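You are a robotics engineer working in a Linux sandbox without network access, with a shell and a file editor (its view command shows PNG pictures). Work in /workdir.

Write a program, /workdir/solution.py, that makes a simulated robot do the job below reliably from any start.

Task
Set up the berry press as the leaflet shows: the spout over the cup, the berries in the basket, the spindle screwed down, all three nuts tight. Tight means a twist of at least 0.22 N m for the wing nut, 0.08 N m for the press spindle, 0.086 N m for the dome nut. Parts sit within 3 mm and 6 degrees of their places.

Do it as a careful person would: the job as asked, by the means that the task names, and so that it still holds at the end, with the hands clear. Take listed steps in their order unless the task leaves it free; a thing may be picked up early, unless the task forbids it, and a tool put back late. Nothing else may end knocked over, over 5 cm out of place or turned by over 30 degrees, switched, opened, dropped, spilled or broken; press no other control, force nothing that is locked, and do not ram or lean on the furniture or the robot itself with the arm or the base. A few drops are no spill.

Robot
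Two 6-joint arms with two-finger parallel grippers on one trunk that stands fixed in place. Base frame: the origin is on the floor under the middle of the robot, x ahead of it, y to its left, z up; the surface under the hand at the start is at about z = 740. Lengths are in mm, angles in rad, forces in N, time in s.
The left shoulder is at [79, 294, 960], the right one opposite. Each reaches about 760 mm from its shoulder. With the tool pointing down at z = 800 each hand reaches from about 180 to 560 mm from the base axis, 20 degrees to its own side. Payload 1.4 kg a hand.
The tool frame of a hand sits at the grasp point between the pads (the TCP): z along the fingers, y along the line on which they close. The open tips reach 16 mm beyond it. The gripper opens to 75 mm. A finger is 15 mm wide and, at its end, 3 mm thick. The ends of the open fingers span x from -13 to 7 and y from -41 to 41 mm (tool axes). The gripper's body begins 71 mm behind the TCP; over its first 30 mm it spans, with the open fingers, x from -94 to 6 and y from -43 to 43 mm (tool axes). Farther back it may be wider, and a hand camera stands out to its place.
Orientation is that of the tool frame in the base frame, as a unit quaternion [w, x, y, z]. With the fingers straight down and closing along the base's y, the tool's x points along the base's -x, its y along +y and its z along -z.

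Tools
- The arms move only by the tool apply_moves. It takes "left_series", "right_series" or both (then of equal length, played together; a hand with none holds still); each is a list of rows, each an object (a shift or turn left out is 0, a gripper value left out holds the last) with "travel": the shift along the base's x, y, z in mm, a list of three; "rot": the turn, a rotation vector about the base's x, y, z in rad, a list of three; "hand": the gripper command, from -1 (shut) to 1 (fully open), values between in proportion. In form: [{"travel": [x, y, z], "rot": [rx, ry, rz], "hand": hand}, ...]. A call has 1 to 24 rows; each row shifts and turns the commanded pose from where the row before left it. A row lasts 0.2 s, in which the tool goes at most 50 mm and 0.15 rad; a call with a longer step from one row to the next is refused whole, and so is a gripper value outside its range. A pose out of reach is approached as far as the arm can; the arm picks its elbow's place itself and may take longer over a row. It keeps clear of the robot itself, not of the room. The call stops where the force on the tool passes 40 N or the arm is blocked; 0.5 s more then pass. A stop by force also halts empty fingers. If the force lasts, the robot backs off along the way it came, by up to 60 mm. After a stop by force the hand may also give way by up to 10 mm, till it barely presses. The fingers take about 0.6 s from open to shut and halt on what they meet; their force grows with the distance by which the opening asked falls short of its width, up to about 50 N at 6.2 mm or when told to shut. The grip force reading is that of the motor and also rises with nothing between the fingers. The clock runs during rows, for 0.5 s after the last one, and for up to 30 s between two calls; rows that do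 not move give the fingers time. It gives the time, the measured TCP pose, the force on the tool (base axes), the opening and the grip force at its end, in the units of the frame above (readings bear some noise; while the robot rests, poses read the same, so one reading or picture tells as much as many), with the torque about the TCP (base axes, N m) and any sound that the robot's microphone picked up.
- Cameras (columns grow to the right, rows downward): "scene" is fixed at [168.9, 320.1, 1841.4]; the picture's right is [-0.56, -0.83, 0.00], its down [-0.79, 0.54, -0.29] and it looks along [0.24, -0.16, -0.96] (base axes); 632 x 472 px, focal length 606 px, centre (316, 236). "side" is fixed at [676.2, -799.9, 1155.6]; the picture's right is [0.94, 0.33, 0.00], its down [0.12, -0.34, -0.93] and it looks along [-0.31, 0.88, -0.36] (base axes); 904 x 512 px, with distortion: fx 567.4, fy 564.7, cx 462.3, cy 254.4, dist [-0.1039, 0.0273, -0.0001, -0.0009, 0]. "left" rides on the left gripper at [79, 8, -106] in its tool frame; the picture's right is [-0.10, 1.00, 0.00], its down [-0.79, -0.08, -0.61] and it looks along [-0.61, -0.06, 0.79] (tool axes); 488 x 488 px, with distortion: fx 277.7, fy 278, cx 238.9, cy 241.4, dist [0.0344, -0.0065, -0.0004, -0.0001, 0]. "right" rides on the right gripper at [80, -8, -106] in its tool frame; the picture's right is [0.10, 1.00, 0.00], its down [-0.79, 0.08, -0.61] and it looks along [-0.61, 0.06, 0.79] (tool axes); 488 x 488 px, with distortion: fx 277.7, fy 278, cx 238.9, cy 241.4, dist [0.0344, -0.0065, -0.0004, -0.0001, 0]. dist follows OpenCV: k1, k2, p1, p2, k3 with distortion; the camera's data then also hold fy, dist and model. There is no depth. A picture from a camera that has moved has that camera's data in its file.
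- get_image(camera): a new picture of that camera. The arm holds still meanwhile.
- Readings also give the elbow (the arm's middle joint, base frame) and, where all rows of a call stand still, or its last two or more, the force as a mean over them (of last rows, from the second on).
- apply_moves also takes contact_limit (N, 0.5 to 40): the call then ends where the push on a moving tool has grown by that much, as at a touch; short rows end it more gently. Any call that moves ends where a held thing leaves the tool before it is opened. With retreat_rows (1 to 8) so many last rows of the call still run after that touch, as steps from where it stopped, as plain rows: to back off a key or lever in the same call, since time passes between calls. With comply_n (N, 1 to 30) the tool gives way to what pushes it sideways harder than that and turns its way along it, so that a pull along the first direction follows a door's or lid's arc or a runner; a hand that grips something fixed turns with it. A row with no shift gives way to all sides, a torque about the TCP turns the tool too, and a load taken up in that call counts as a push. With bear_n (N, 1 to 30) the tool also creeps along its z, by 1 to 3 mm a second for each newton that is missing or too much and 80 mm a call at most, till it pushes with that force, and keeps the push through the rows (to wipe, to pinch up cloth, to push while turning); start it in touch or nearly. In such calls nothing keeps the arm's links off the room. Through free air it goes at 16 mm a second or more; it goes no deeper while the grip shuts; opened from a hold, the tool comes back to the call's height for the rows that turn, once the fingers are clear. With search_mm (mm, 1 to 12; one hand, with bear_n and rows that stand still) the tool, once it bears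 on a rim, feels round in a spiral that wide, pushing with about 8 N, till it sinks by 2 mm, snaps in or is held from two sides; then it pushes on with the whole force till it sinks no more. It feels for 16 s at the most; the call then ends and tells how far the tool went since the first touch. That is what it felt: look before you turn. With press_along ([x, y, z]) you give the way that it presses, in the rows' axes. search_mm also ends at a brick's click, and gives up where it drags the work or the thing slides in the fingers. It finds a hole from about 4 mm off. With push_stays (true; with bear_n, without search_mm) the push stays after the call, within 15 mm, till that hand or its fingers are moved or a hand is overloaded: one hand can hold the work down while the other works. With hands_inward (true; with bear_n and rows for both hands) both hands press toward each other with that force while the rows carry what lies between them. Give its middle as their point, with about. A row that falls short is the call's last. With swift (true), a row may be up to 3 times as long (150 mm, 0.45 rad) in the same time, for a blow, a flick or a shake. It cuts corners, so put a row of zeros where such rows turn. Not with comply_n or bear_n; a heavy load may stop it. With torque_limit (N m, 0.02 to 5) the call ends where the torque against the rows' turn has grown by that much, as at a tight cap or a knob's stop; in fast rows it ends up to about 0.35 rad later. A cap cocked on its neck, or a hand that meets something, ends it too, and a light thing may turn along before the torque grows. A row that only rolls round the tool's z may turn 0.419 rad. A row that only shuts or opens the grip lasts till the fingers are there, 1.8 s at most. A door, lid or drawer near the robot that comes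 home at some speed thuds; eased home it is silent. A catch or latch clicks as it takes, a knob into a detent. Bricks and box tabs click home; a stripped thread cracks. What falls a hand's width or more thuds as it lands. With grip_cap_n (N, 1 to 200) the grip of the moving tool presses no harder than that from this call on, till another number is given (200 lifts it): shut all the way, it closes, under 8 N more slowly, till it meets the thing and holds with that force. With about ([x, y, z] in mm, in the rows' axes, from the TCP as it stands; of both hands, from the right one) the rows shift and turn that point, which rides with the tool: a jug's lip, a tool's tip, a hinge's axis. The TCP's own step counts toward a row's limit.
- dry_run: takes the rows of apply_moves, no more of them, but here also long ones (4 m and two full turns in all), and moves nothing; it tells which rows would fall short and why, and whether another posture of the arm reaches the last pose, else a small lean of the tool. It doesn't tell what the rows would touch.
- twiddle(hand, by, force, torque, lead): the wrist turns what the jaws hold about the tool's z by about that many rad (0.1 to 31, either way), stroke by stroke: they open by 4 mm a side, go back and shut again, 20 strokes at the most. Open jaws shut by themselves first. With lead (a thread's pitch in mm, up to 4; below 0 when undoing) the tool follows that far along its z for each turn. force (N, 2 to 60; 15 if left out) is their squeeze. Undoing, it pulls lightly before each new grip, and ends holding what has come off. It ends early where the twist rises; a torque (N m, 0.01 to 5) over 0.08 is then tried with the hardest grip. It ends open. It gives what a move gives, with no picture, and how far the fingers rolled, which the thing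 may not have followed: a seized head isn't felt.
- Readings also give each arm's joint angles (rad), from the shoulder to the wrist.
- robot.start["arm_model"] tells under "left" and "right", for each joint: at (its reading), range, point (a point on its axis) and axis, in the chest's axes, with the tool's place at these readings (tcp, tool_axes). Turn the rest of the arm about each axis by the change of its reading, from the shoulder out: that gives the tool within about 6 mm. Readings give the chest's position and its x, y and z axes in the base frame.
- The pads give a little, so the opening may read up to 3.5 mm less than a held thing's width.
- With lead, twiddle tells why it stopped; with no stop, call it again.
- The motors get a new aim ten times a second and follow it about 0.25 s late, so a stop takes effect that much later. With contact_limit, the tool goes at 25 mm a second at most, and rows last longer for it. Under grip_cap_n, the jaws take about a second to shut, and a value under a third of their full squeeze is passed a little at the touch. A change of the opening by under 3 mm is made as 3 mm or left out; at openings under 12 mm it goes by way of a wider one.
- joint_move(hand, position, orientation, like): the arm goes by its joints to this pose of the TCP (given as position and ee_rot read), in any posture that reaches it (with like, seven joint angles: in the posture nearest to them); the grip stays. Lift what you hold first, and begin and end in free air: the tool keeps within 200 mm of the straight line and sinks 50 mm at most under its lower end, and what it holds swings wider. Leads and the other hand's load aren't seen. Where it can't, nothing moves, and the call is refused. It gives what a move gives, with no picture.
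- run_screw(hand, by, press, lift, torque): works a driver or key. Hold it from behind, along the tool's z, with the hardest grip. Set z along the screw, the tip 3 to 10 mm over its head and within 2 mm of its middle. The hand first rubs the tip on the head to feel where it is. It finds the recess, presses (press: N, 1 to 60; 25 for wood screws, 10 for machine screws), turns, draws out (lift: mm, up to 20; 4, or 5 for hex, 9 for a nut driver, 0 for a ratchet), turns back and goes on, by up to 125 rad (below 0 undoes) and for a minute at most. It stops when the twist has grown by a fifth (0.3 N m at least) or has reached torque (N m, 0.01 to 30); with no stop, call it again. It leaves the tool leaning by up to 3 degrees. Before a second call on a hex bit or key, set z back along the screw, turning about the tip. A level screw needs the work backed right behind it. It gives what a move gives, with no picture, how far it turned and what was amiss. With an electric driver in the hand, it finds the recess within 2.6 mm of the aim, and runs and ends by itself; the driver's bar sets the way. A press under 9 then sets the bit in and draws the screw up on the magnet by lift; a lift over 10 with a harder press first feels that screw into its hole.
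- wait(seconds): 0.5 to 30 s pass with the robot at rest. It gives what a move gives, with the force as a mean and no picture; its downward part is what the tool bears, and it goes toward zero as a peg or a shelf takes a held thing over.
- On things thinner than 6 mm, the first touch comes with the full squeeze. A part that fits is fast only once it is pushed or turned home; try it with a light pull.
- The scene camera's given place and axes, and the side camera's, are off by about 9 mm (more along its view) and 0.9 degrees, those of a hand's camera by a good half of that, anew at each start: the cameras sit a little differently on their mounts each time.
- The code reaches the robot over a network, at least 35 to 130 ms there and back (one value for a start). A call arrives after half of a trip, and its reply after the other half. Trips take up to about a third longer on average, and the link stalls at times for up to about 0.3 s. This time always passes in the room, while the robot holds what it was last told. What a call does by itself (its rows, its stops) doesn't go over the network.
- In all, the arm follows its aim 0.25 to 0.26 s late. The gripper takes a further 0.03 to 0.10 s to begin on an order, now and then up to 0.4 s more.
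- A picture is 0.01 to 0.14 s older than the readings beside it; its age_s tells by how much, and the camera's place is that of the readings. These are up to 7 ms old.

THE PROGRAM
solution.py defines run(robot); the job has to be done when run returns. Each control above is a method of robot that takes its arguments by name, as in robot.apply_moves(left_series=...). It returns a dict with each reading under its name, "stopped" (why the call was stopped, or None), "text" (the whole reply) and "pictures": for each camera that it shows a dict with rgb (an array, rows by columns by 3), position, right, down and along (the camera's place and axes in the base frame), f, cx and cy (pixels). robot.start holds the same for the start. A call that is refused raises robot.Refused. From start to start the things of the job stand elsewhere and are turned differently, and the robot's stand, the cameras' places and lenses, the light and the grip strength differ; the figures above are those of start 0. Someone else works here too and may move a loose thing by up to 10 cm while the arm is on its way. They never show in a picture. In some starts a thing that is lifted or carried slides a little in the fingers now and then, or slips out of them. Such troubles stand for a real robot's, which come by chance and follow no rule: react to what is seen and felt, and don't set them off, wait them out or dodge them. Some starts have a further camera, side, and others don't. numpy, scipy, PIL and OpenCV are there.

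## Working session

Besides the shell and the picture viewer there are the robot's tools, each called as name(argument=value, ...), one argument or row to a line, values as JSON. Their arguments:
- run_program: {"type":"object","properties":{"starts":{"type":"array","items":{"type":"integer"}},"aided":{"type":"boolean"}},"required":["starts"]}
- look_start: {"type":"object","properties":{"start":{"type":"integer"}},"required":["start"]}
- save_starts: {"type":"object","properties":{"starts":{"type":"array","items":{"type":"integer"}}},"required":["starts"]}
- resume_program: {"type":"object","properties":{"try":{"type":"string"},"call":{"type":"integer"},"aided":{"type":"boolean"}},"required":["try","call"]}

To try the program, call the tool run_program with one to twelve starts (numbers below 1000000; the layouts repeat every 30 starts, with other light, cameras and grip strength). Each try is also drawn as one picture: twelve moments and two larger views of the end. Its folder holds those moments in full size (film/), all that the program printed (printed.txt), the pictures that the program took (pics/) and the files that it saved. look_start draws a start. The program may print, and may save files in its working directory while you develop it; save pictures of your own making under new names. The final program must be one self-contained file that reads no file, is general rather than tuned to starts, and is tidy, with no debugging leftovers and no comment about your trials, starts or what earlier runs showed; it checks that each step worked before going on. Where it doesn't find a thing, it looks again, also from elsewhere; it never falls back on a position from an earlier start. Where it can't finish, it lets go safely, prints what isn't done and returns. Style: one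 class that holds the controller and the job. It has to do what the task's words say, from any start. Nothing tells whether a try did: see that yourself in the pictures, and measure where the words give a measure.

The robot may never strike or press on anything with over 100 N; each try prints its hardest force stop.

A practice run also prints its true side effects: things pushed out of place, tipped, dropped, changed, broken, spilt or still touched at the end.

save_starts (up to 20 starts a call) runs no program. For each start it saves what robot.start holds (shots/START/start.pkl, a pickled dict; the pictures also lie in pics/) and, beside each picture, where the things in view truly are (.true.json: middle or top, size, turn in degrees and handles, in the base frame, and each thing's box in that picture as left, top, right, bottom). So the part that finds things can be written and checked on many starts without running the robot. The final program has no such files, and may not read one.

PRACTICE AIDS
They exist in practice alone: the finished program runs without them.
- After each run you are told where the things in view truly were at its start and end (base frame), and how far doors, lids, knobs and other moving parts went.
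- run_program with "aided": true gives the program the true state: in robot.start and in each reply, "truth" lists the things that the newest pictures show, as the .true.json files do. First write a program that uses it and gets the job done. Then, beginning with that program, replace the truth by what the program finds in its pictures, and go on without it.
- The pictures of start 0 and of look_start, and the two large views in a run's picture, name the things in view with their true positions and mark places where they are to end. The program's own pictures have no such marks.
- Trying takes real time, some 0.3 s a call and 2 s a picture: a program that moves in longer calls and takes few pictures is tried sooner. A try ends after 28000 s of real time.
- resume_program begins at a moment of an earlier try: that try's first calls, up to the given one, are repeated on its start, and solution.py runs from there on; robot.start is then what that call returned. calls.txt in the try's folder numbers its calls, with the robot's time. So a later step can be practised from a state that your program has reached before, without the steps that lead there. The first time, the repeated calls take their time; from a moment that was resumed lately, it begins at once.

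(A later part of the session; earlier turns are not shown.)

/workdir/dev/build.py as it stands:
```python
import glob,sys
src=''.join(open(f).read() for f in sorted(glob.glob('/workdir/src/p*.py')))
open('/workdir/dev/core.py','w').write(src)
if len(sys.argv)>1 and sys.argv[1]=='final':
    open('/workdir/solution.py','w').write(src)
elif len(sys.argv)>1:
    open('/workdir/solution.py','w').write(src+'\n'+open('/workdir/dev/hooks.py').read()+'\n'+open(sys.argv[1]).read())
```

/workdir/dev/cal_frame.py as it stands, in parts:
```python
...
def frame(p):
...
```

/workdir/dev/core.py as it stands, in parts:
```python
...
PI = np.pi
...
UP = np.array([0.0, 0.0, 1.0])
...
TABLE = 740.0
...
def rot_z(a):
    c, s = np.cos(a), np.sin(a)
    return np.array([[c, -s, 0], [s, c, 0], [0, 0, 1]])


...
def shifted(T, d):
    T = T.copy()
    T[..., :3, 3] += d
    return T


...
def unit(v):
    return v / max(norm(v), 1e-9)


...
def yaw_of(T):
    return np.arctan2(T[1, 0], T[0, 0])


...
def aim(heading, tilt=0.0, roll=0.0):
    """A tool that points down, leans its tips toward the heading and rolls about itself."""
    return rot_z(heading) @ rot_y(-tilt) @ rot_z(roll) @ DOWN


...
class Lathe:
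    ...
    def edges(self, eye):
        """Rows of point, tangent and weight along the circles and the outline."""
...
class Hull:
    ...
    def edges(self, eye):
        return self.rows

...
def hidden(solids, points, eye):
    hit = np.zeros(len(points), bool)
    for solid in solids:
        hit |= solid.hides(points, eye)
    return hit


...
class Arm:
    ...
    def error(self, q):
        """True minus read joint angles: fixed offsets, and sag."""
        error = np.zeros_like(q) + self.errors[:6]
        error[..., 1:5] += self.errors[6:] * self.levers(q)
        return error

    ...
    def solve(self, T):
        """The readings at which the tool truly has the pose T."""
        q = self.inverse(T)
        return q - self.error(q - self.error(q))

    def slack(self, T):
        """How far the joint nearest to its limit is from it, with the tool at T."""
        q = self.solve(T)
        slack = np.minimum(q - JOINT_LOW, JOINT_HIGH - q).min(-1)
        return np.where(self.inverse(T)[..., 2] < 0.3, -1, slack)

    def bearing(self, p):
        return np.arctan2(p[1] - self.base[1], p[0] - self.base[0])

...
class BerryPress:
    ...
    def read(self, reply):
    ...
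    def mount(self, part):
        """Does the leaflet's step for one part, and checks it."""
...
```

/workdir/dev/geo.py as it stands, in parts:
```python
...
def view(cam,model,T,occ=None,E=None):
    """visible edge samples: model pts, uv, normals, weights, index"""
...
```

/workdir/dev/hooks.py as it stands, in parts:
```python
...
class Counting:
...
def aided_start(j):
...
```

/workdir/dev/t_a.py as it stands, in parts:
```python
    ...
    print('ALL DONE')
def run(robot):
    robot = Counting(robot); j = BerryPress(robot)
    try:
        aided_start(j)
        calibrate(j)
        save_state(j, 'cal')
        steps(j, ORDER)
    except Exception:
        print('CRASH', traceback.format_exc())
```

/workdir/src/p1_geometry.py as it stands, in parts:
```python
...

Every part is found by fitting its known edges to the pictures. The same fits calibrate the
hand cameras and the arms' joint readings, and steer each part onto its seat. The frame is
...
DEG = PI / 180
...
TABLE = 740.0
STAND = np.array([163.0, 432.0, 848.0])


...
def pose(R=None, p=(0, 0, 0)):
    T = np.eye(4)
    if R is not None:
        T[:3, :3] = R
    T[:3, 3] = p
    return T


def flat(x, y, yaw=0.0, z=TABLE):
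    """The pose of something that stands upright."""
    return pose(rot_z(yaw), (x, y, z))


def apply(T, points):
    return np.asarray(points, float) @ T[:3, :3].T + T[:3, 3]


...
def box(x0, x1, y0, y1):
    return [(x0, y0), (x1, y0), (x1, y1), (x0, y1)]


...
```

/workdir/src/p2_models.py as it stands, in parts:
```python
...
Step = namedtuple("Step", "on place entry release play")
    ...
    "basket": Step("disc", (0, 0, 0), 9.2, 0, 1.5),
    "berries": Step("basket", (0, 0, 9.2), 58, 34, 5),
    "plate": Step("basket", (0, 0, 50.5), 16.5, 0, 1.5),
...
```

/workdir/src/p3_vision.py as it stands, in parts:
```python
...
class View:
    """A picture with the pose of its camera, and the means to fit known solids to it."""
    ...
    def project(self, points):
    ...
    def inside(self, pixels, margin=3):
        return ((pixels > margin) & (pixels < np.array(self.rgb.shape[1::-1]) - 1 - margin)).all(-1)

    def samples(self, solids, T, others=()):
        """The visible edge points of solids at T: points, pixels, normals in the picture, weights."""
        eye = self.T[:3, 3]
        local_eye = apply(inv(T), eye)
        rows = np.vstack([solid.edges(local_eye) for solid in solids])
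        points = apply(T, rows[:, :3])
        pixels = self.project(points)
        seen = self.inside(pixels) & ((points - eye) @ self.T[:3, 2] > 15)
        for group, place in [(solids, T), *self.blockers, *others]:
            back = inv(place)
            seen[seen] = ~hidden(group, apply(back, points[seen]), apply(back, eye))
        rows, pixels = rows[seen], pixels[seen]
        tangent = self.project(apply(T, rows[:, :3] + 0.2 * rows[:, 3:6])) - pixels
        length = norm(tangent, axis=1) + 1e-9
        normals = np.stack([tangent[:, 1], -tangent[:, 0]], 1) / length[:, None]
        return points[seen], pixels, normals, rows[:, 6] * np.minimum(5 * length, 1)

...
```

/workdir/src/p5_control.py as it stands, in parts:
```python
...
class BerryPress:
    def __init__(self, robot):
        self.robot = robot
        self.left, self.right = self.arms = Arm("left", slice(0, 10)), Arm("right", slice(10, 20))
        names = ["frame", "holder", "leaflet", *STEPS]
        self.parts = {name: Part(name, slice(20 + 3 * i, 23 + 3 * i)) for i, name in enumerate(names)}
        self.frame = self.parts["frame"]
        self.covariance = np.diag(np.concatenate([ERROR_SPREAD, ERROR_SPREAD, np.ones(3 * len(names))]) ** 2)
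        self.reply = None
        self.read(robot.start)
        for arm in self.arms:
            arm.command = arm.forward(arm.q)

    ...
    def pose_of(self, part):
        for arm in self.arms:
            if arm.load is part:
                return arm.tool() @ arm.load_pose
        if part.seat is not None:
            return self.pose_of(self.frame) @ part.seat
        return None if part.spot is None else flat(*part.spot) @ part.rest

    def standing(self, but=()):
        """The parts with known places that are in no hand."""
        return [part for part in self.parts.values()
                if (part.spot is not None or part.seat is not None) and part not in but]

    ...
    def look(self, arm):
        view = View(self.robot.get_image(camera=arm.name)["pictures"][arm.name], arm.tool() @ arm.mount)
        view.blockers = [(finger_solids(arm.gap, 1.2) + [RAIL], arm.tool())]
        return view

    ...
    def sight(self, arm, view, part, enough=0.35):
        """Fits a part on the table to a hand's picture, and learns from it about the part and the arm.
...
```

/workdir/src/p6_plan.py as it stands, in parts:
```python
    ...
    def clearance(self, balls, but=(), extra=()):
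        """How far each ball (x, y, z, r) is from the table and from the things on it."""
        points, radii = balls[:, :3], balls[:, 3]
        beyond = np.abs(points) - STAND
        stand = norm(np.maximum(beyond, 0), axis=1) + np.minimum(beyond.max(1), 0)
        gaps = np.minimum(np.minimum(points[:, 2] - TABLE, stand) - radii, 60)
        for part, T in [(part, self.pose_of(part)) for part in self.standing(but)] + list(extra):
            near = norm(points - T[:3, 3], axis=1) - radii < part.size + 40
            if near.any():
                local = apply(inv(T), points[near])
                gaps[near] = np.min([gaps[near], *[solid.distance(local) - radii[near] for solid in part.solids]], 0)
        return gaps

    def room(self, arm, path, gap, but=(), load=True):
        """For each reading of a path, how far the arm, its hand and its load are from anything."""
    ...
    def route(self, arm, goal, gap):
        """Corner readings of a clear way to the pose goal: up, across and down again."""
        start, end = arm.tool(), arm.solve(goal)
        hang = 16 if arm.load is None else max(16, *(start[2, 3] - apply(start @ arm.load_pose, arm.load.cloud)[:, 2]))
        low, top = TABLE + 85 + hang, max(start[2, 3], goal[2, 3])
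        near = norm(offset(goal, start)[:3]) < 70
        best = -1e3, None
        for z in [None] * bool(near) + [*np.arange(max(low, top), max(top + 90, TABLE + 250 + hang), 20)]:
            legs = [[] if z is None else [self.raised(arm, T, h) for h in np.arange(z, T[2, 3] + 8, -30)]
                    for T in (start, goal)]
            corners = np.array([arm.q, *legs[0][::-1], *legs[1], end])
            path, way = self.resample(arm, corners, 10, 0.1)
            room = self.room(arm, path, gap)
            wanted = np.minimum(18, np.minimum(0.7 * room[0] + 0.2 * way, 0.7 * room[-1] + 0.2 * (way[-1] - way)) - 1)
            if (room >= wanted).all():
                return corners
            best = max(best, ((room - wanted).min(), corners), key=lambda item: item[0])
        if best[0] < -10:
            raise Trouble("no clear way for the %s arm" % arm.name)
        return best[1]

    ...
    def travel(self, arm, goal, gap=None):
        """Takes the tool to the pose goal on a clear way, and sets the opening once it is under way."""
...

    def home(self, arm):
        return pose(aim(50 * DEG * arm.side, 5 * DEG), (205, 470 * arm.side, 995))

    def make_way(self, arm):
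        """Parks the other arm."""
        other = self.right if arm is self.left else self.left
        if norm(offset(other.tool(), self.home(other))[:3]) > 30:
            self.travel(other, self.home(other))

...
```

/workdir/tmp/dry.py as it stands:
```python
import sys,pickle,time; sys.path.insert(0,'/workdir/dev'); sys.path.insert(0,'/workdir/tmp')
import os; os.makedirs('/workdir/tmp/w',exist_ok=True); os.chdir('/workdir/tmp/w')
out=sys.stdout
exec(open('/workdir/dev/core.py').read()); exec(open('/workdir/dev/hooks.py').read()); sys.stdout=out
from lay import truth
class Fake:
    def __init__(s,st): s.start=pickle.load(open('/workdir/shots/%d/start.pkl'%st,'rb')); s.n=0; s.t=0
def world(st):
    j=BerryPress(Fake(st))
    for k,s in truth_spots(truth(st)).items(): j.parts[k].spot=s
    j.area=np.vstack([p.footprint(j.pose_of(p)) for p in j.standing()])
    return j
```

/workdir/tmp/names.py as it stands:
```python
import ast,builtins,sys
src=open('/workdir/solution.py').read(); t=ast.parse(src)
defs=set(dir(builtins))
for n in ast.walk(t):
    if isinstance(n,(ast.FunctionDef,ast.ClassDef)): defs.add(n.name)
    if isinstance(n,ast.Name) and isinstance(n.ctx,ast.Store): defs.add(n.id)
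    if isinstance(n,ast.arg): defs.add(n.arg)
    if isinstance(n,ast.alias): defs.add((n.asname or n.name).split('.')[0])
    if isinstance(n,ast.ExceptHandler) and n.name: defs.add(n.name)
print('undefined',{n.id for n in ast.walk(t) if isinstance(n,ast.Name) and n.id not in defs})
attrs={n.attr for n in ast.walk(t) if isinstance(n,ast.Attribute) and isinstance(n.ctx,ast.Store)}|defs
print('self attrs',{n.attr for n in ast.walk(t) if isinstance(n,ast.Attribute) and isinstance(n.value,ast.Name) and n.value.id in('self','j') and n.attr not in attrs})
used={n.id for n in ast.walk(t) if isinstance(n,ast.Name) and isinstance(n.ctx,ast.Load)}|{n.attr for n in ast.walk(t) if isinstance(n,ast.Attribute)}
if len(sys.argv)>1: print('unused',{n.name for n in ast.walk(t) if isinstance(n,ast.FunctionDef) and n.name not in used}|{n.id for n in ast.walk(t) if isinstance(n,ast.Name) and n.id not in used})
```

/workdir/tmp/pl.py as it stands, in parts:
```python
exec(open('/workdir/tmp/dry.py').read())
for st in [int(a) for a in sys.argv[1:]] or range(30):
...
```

View /workdir/tmp/a.jpg

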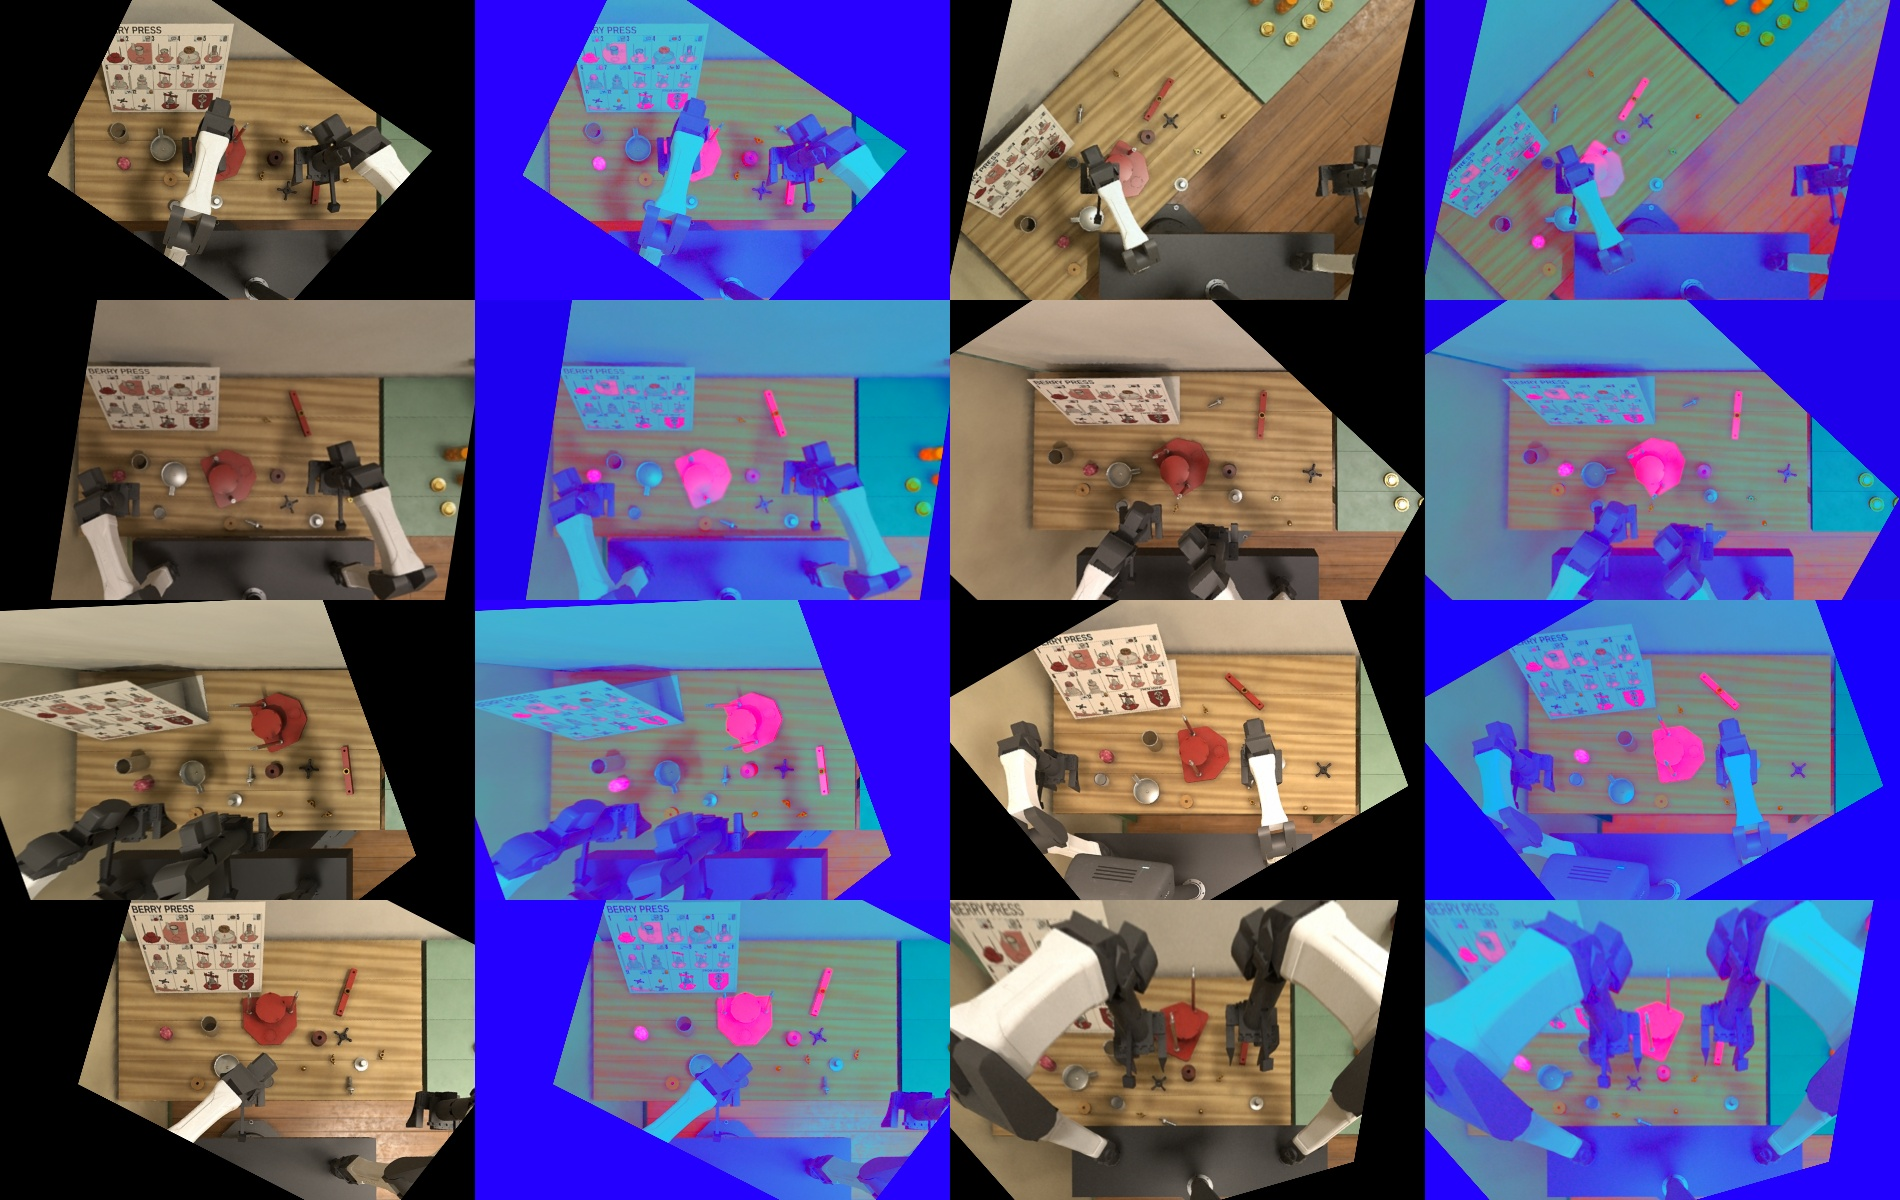

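```bash
cd /workdir && python3 - <<'E'
import re
p='src/p3_vision.py'; s=open(p).read()
s=s.replace('''    def samples(self, solids, T, others=()):''','''    def tints(self, points):
        """Brightness, redness and blueness, as logarithms, toward a grid of points; NaN beyond the picture."""
        pixels = self.project(points).astype(np.float32)
        red, green, blue = np.moveaxis(np.log(cv2.remap(self.smooth, pixels, None, cv2.INTER_LINEAR) + 10), -1, 0)
        return np.where(self.inside(pixels)[..., None], np.stack([green, red - green, blue - green], -1), np.nan)

    def samples(self, solids, T, others=()):''')
s=s.rstrip()+'''


def grid_of(T, half_x, half_y, step):
    """Points on the x-y plane of the pose T, rows along x and columns along y."""
    x, y = np.meshgrid(np.arange(-half_x, half_x + 1, step), np.arange(-half_y, half_y + 1, step), indexing="ij")
    return apply(T, np.stack([x, y, 0 * x], -1))


def woodiness(tints):
    """How much each tint is like the table's, from 0 to 1, and the table's tint in this light."""
    tint = np.array(WOOD)
    for spread in (0.1, 0.07, 0.05, 0.05):
        likeness = np.nan_to_num(np.exp(-0.5 * (((tints[..., 1:] - tint) / (0.7 * spread, spread)) ** 2).sum(-1)))
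        tint = (np.nansum(tints[..., 1:] * likeness[..., None], (0, 1)) + WOOD) / (likeness.sum() + 1)
    return likeness.astype(np.float32), tint


def find_table(view):
    """The spot of the table top, with its x pointing away from the robot."""
    best, step = (-np.inf,), 8
    size = (2 * TABLE_HALF[::-1] / step).astype(int)
    for yaw in np.arange(-90, 90, 1.5) * DEG:
        grid = grid_of(flat(0, 0, yaw) @ pose(p=(550, 0, 0)), 700, 1100, step)
        tints = view.tints(grid)
        votes = np.where(np.isnan(tints[..., 0]), 0, np.minimum(woodiness(tints)[0], 0.4) - 0.1)
        score = cv2.GaussianBlur(cv2.blur(votes, size, borderType=cv2.BORDER_CONSTANT), (0, 0), 1)
        best = max(best, (score.max(), *grid.reshape(-1, 3)[score.argmax(), :2], yaw))
    return np.array(best[1:])
'''
open(p,'w').write(s)
p='src/p1_geometry.py'; s=open(p).read()
s=s.replace('''STAND = np.array([163.0, 432.0, 848.0])
''','''TABLE_HALF = np.array([320.0, 600.0])
STAND = np.array([163.0, 432.0, 848.0])
WOOD = (0.235, -0.41)
''')
open(p,'w').write(s)
E
python3 dev/build.py && cat > tmp/t1.py <<'E'
exec(open('/workdir/tmp/dry.py').read())
ims=[];res={}
for st in range(30):
    j=world(st); v=View(j.robot.start['pictures']['scene'])
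    t=time.time(); s=find_table(v); res[st]=s
    L=j.parts['leaflet'].spot
    print(st,s[:2],s[2]/DEG,round(time.time()-t,1), None if L is None else apply(inv(flat(*s)),[*L[:2],740])[:2], np.abs(apply(inv(flat(*s)),np.c_[j.area,740+0*j.area[:,0]])[:,:2]).max(0))
    xs=np.arange(1100,-200,-6.);ys=np.arange(1000,-900,-6.)
    P=np.stack([*np.meshgrid(xs,ys,indexing='ij'),np.full((len(xs),len(ys)),740.)],-1)
    im=cv2.remap(v.rgb[:,:,::-1],v.project(P).astype(np.float32),None,cv2.INTER_LINEAR)
    Q=lambda p:np.int32(np.c_[(1000-p[:,1])/6,(1100-p[:,0])/6])
    cv2.polylines(im,[Q(apply(flat(*s),[(x,y,0) for x,y in box(-320,320,-600,600)]))],True,(0,255,0))
    cv2.putText(im,str(st),(5,20),0,0.7,(255,255,255),2); ims.append(im)
pickle.dump(res,open('/workdir/tmp/tables.pkl','wb'))
cv2.imwrite('/workdir/tmp/a.jpg',np.vstack([np.hstack(ims[i:i+6]) for i in range(0,30,6)]))
E
python3 tmp/t1.py
```

```text
0 [535.2  114.05] 1.5 2.0 [199.13 200.81] [301.44 512.36]
1 [468.93 406.98] 46.5 2.1 [216.22 258.85] [333.  470.7]
2 [526.27 996.57] 88.5 2.1 [-743.42 -168.25] [1368.13  321.1 ]
3 [535.83  90.06] 1.5 2.2 [193.6  242.96] [303.69 463.1 ]
4 [570.  84.] 0.0 2.1 None [291.87 503.59]
5 [474.  92.] 0.0 2.1 [201. 244.] [298.   511.61]
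6 [562.  44.] 0.0 2.1 None [234.47 518.53]
7 [498.  76.] 0.0 2.1 None [269.47 553.12]
8 [579.02  39.06] 9.0 2.3 None [289.62 499.99]
9 [564.84 101.25] -1.5 2.2 None [278.32 499.86]
10 [516.65  94.51] -1.5 2.2 None [293.57 515.23]
11 [555.12  -6.96] 3.0 2.1 None [269.14 453.65]
12 [618. 100.] 0.0 2.1 None [307.48 459.16]
13 [554.  20.] 0.0 2.2 None [261.46 446.65]
14 [575.68 128.88] 6.0 2.2 None [252.5  462.89]
15 [554. 132.] 0.0 2.1 None [268.41 484.91]
16 [562.  28.] 0.0 2.1 None [272.92 520.88]
17 [562. -20.] 0.0 2.1 None [294.47 501.83]
18 [526.19 186.27] 7.499999999999999 2.2 None [265.14 588.94]
19 [508.03  70.73] -1.5 2.3 [148.17 300.26] [270.8  512.29]
20 [522.  52.] 0.0 2.2 None [299.65 536.18]
21 [578.29 162.49] 3.0 2.3 None [275.32 538.63]
22 [620.2  -75.79] 1.5 2.1 None [302.35 438.13]
23 [610. 100.] 0.0 2.3 None [260.48 472.78]
24 [618.  60.] 0.0 1.9 None [293.48 538.84]
25 [484.07 232.75] 1.5 2.0 None [299.74 483.01]
26 [578. 140.] 0.0 2.2 None [299.87 497.14]
27 [495.84  89.01] 1.5 2.0 [172.99 220.54] [284.16 497.37]
28 [514.77  22.53] -1.5 2.1 None [305.08 466.54]
29 [682.71 -18.13] 1.5 2.1 None [309.82 481.95]
```

View /workdir/tmp/a.jpg

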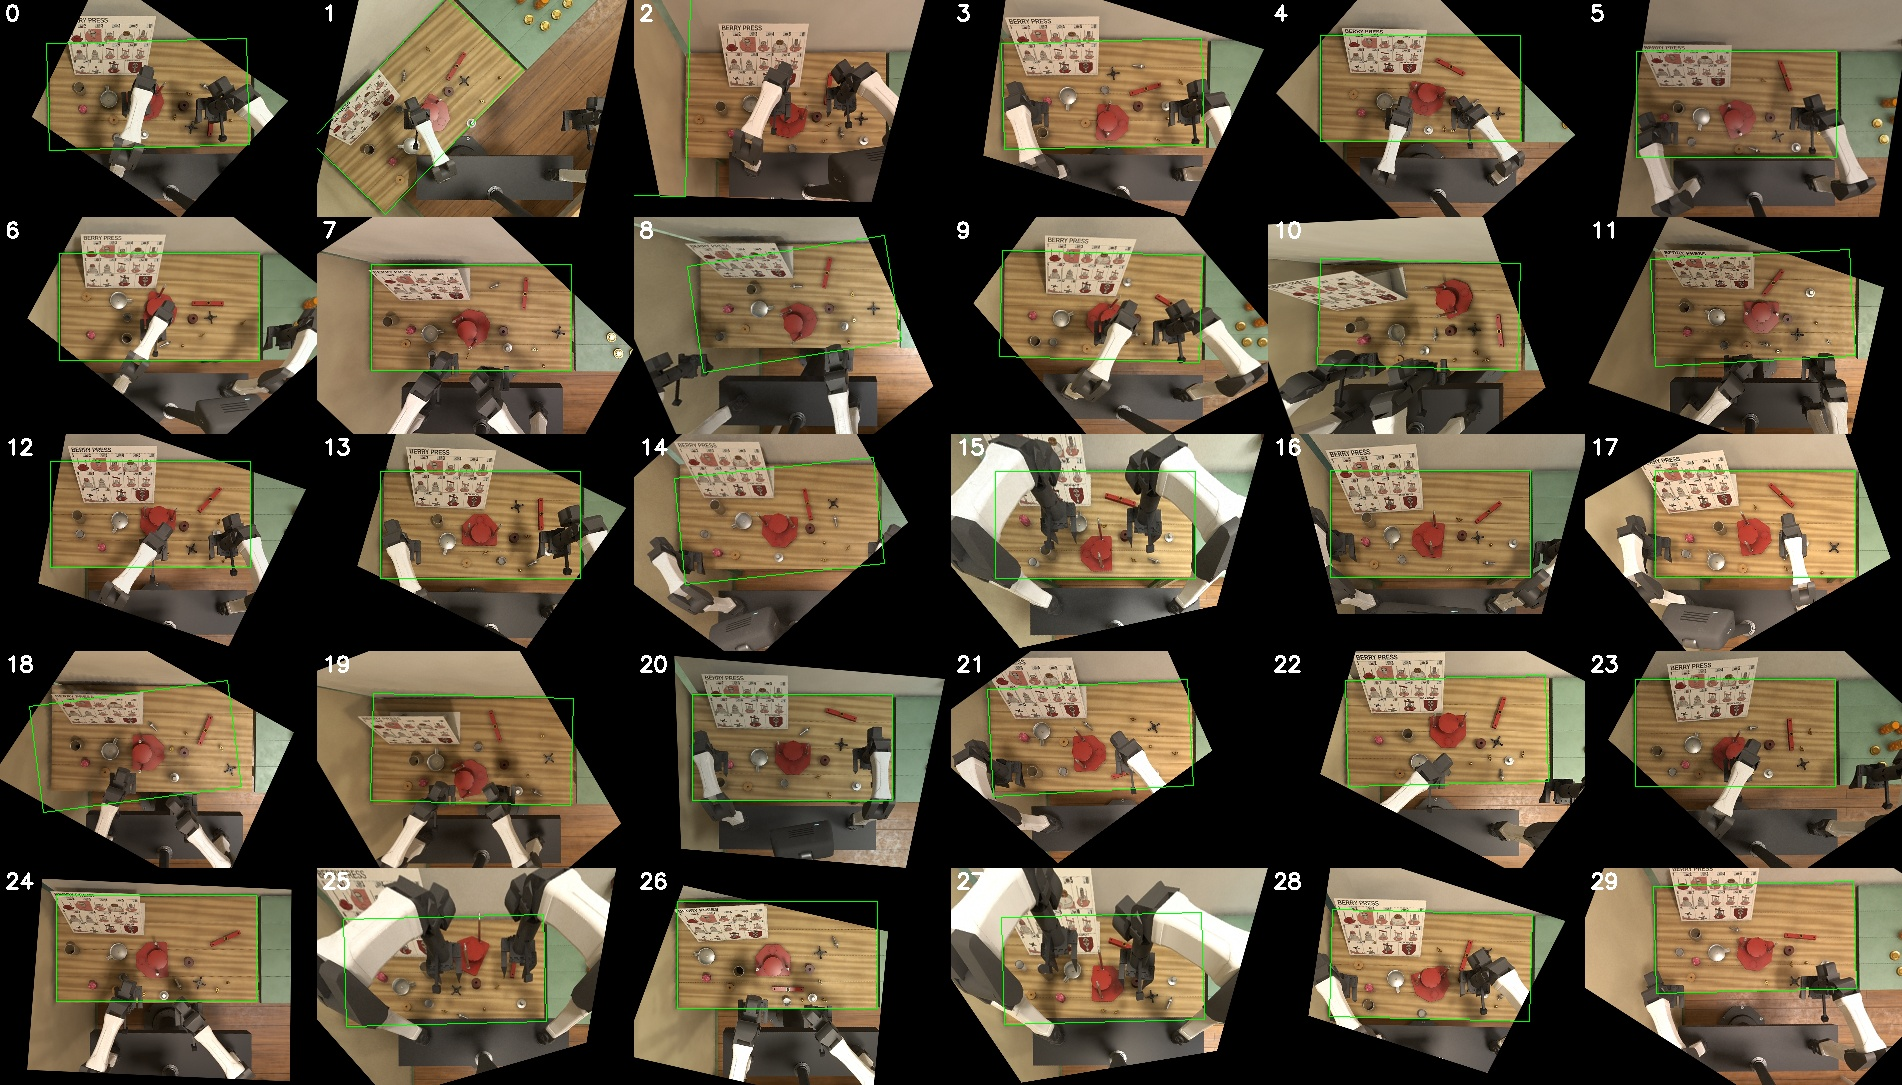

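```bash
cd /workdir && python3 - <<'E'
p='src/p3_vision.py'; s=open(p).read()
s=s[:s.index('def woodiness')]+'''def wood_tint(tints):
    """The table's redness and blueness in this light, from tints that mostly show it."""
    tint = np.array(WOOD)
    for spread in (0.12, 0.07, 0.05, 0.05):
        weights = woodiness(tints, tint, spread)
        tint = (np.nansum(tints[..., 1:] * weights[..., None], (0, 1)) + WOOD) / (weights.sum() + 1)
    return tint


def woodiness(tints, tint, spread=0.05):
    """How much each of the tints is like the table's, from 0 to 1."""
    return np.nan_to_num(np.exp(-0.5 * (((tints[..., 1:] - tint) / (0.7 * spread, spread)) ** 2).sum(-1)))


def find_table(view, step=6):
    """The spot of the table top, with its x pointing away from the robot, from its colour and its edges."""
    tint = wood_tint(view.tints(grid_of(flat(520, 0), 160, 350, step)))
    rows, columns = (2 * TABLE_HALF / step).astype(int)
    best = (-np.inf,)
    for yaw in np.arange(-75, 75, 1.0) * DEG:
        grid = grid_of(flat(0, 0, yaw) @ pose(p=(550, 0, 0)), 600, 1000, step)
        tints = view.tints(grid)
        votes = np.where(np.isnan(tints[..., 0]), 0, np.minimum(woodiness(tints, tint), 0.4) - 0.1)
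        score = cv2.blur(votes, (columns, rows), borderType=cv2.BORDER_CONSTANT)
        for axis, length, apart in ((0, (columns, 2), rows), (1, (2, rows), columns)):
            slope = np.nan_to_num(norm(np.gradient(tints * (1, 2, 2), axis=axis), axis=2))
            edge = cv2.blur(np.minimum(slope, 0.15), length, borderType=cv2.BORDER_CONSTANT)
            score += 0.25 * (np.roll(edge, apart // 2, axis) + np.roll(edge, -apart // 2, axis))
        best = max(best, (score.max(), *grid.reshape(-1, 3)[score.argmax(), :2], yaw))
    return np.array(best[1:])
'''
open(p,'w').write(s)
E
python3 dev/build.py && python3 tmp/t1.py | cut -c1-100
```

```text
0 [544. 104.] 0.0 2.3 [185. 216.] [309.89 507.16]
1 [472.35 407.29] 45.0 2.2 [206.73 266.62] [332.31 476.62]
2 [472.  98.] 0.0 2.3 [203. 151.] [303.55 569.  ]
3 [544.  86.] 0.0 2.1 [179. 252.] [303.29 463.41]
4 [574.  86.] 0.0 2.2 None [295.87 505.59]
5 [478.  92.] 0.0 2.2 [197. 244.] [300.12 511.61]
6 [568.  44.] 0.0 2.4 None [240.47 518.53]
7 [502.  74.] 0.0 2.5 None [273.47 551.12]
8 [640.   8.] 0.0 2.2 None [304.48 505.42]
9 [569.73  94.07] -1.0 2.3 None [282.69 492.69]
10 [502.  92.] 0.0 2.4 None [271.86 508.84]
11 [580. -16.] 0.0 2.2 None [286.31 456.31]
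12 [622.  86.] 0.0 2.3 None [311.48 454.89]
13 [562.26  10.19] -1.0 2.4 None [266.02 453.97]
14 [610. 134.] 0.0 2.5 None [263.47 452.39]
15 [559.26 161.79] 1.0 2.4 None [274.6  513.49]
16 [562.  26.] 0.0 2.4 None [272.92 518.88]
17 [568. -16.] 0.0 2.3 None [300.47 505.83]
18 [581.73  93.86] -1.0 2.3 None [326.38 520.33]
19 [502.  68.] 0.0 2.3 [162. 299.] [268.5 509. ]
20 [526.  56.] 0.0 2.2 None [303.65 540.18]
21 [589.26 162.31] 1.0 2.2 None [273.09 542.77]
22 [622. -76.] 0.0 2.2 None [296.52 441.78]
23 [616.  98.] 0.0 2.0 None [266.48 474.78]
24 [616.  62.] 0.0 1.9 None [291.48 536.84]
25 [515.91 239.04] 1.0 2.2 None [330.92 490.69]
26 [586. 140.] 0.0 2.4 None [307.87 497.14]
27 [524.63  83.17] 1.0 2.2 [142.38 228.38] [312.32 503.7 ]
28 [514.58  29.02] -1.0 2.3 None [304.33 460.07]
29 [682. -28.] 0.0 2.1 None [302.62 489.47]
```

View /workdir/tmp/a.jpg

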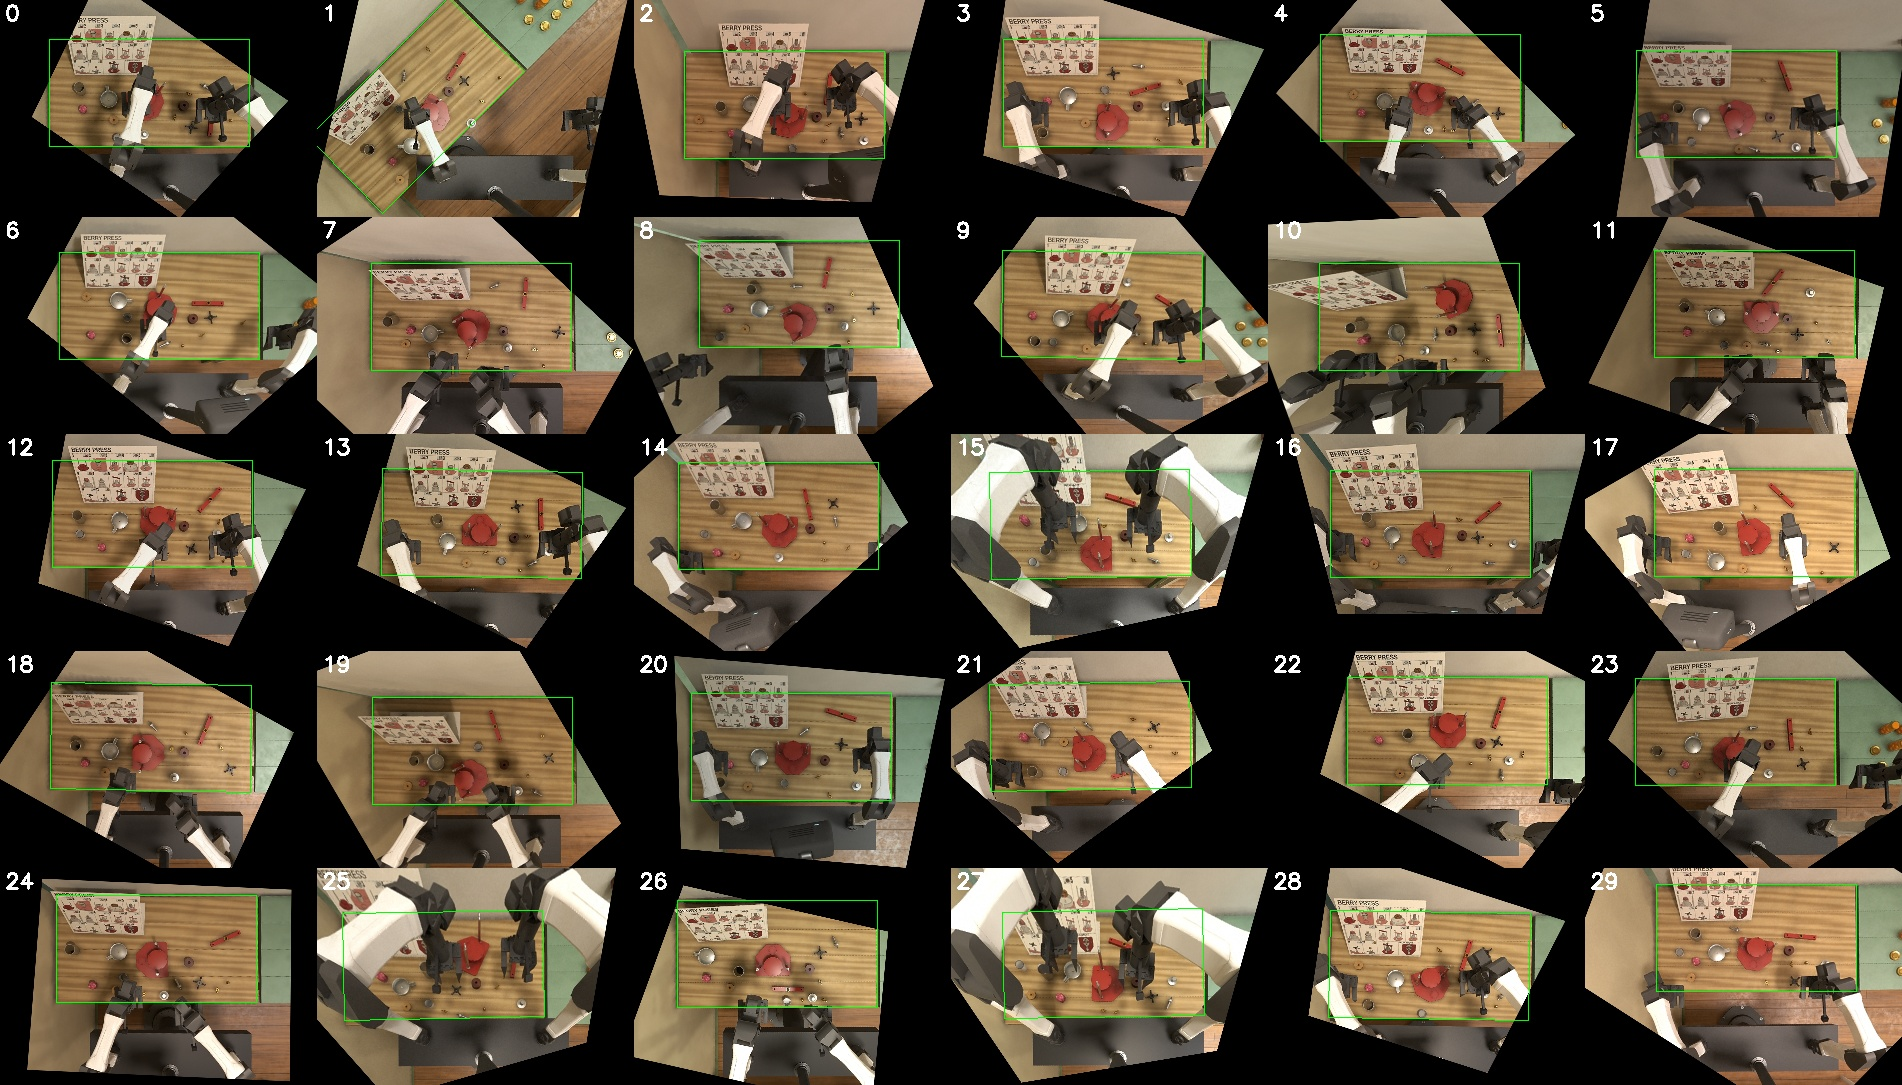

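```bash
cd /workdir && python3 - <<'E'
p='src/p6_plan.py'; s=open(p).read()
s=s.replace('''        """How far each ball (x, y, z, r) is from the table and from the things on it."""''','''        """How far each ball (x, y, z, r) is from the table, the things on it and the walls that may border it."""''')
s=s.replace('''        gaps = np.minimum(np.minimum(points[:, 2] - TABLE, stand) - radii, 60)
''','''        x, y, z = apply(inv(self.table), points).T
        gaps = np.minimum(np.min([z, stand, TABLE_HALF[0] - x, TABLE_HALF[1] - np.abs(y)], 0) - radii, 60)
''')
s=s.replace('''            wanted = np.minimum(18, np.minimum(0.7 * room[0] + 0.2 * way, 0.7 * room[-1] + 0.2 * (way[-1] - way)) - 1)
''','''            first, last = np.minimum(room[[0, -1]], 0.7 * room[[0, -1]]) - 1
            wanted = np.minimum(18, np.minimum(first + 0.2 * way, last + 0.2 * (way[-1] - way)))
''')
s=s.replace('''    def home(self, arm):
        return pose(aim(50 * DEG * arm.side, 5 * DEG), (205, 470 * arm.side, 995))
''','''    def home(self, arm):
        """Where a hand waits: high, drawn in, and as far to its side as the walls allow."""
        for heading in np.arange(50, 0, -12) * DEG * arm.side:
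            T = pose(aim(heading, 5 * DEG), arm.base + rot_z(heading) @ (215, 0, 35))
            if self.room(arm, [arm.solve(T)], 75).min() > 35:
                break
        return T
''')
open(p,'w').write(s)
p='src/p5_control.py'; s=open(p).read()
s=s.replace('''        self.reply = None
''','''        self.table = flat(*find_table(View(robot.start["pictures"]["scene"])))
        self.reply = None
''')
open(p,'w').write(s)
p='src/p2_models.py'; s=open(p).read()
s=s.replace('''Step("basket", (0, 0, 9.2), 58, 34, 5)''','''Step("basket", (0, 0, 9.2), 58, 37, 5)''')
open(p,'w').write(s)
open('src/pa_survey.py','w').write('''
    # ------------------------------------------------------------ finding things

    def look_at(self, point, distance, eyes=(), arms=None):
        """Takes a picture of a point with a hand's camera, from about this far and from none of the earlier eyes."""
        options = []
        for arm, turn, lean, far in product(arms or self.arms, np.arange(-60, 61, 20) * DEG, np.arange(-10, 51, 12) * DEG,
                                            (0.8, 1, 1.25, 1.6, 2.1)):
            T = pose(aim(arm.bearing(point) + turn, lean))
            ray = T[:3, :3] @ (-0.35, 0, 0.94)
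            eye = point - far * distance * ray
            T = shifted(T, eye - apply(T, arm.mount[:3, 3]))
            alike = sum(np.exp((unit(point - other) @ ray - 1) / 0.06) for other in eyes)
            options.append((2 * abs(np.log(far)) + (lean / 0.9) ** 2 + 0.3 * turn ** 2 + 2 * alike, arm, T, eye))
        lowest = TABLE + (60 if self.frame.spot is not None and self.parts["leaflet"].spot is not None else 240)
        ring = point + 15 * np.vstack([np.eye(3), -np.eye(3)[:2]])
        for _, arm, T, eye in sorted(options, key=lambda option: option[0]):
            if T[2, 3] < lowest or arm.slack(T) < 0.04 or self.room(arm, [arm.solve(T)], 75).min() < 30:
                continue
            screens = [(part.solids, inv(self.pose_of(part))) for part in self.standing()
                       if norm(self.pose_of(part)[:2, 3] - point[:2]) > 40]
            if not any(hidden(solids, apply(back, ring), apply(back, eye)).any() for solids, back in screens):
                self.make_way(arm)
                self.travel(arm, T, 75)
                return arm, self.look(arm)
        return None, None
''')
open('dev/t_s.py','w').write('''
def run(robot):
    robot = Counting(robot); j = BerryPress(robot); data = []
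    def keep(view, kind, arm=None):
        data.append(dict(kind=kind, rgb=view.rgb, T=view.T, focal=view.focal, centre=view.centre, dist=view.dist, truth=robot.truth, table=j.table,
                         tool=arm and arm.tool(), gap=arm and arm.gap, arm=arm and arm.name, q=[a.q + a.error(a.q) for a in j.arms]))
    try:
        aided_start(j)
        print('table', j.table[:2, 3], yaw_of(j.table), [j.home(a)[:3, 3] for a in j.arms])
        keep(View(robot.get_image(camera='scene')['pictures']['scene']), 'scene')
        if j.parts['leaflet'].spot is None:
            j.parts['leaflet'].spot = np.array([*apply(j.table, (180, 230, 0))[:2], yaw_of(j.table) - PI / 2])
        F = j.frame
        for arm in j.arms:
            eyes = []
            for k in range(3):
                a, view = j.look_at(j.pose_of(F)[:3, 3] + 60 * UP, 300, eyes, [arm])
                if view is None: print('no lookout'); continue
                eyes.append(view.T[:3, 3]); j.sight(arm, view, F); keep(view, 'cal', arm)
            print(arm.errors / DEG, F.spot)
        for x, y in ((-170, -420), (130, -420), (130, -140), (-170, -140), (-170, 140), (130, 140), (-20, 420), (-200, 420)):
            arm, view = j.look_at(apply(j.table, (x, y, 0)), 340)
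            if view is None: print('no lookout', x, y); continue
            print('view', x, y, arm.name, view.T[:3, 3], robot.t)
            keep(view, 'sweep', arm)
        for p in j.standing():
            if p.name in ('spindle', 'dome', 'wing 1', 'disc', 'basket', 'cup'):
                arm, view = j.look_at(j.pose_of(p)[:3, 3], 200)
                if view is not None: keep(view, 'close', arm)
    except Exception:
        print('CRASH', traceback.format_exc())
    pickle.dump(dict(views=data, spots={p.name: p.spot for p in j.standing()}), open('survey.pkl', 'wb'))
''')
E
python3 dev/build.py dev/t_s.py && python3 tmp/names.py
```

```text
undefined set()
self attrs set()
```

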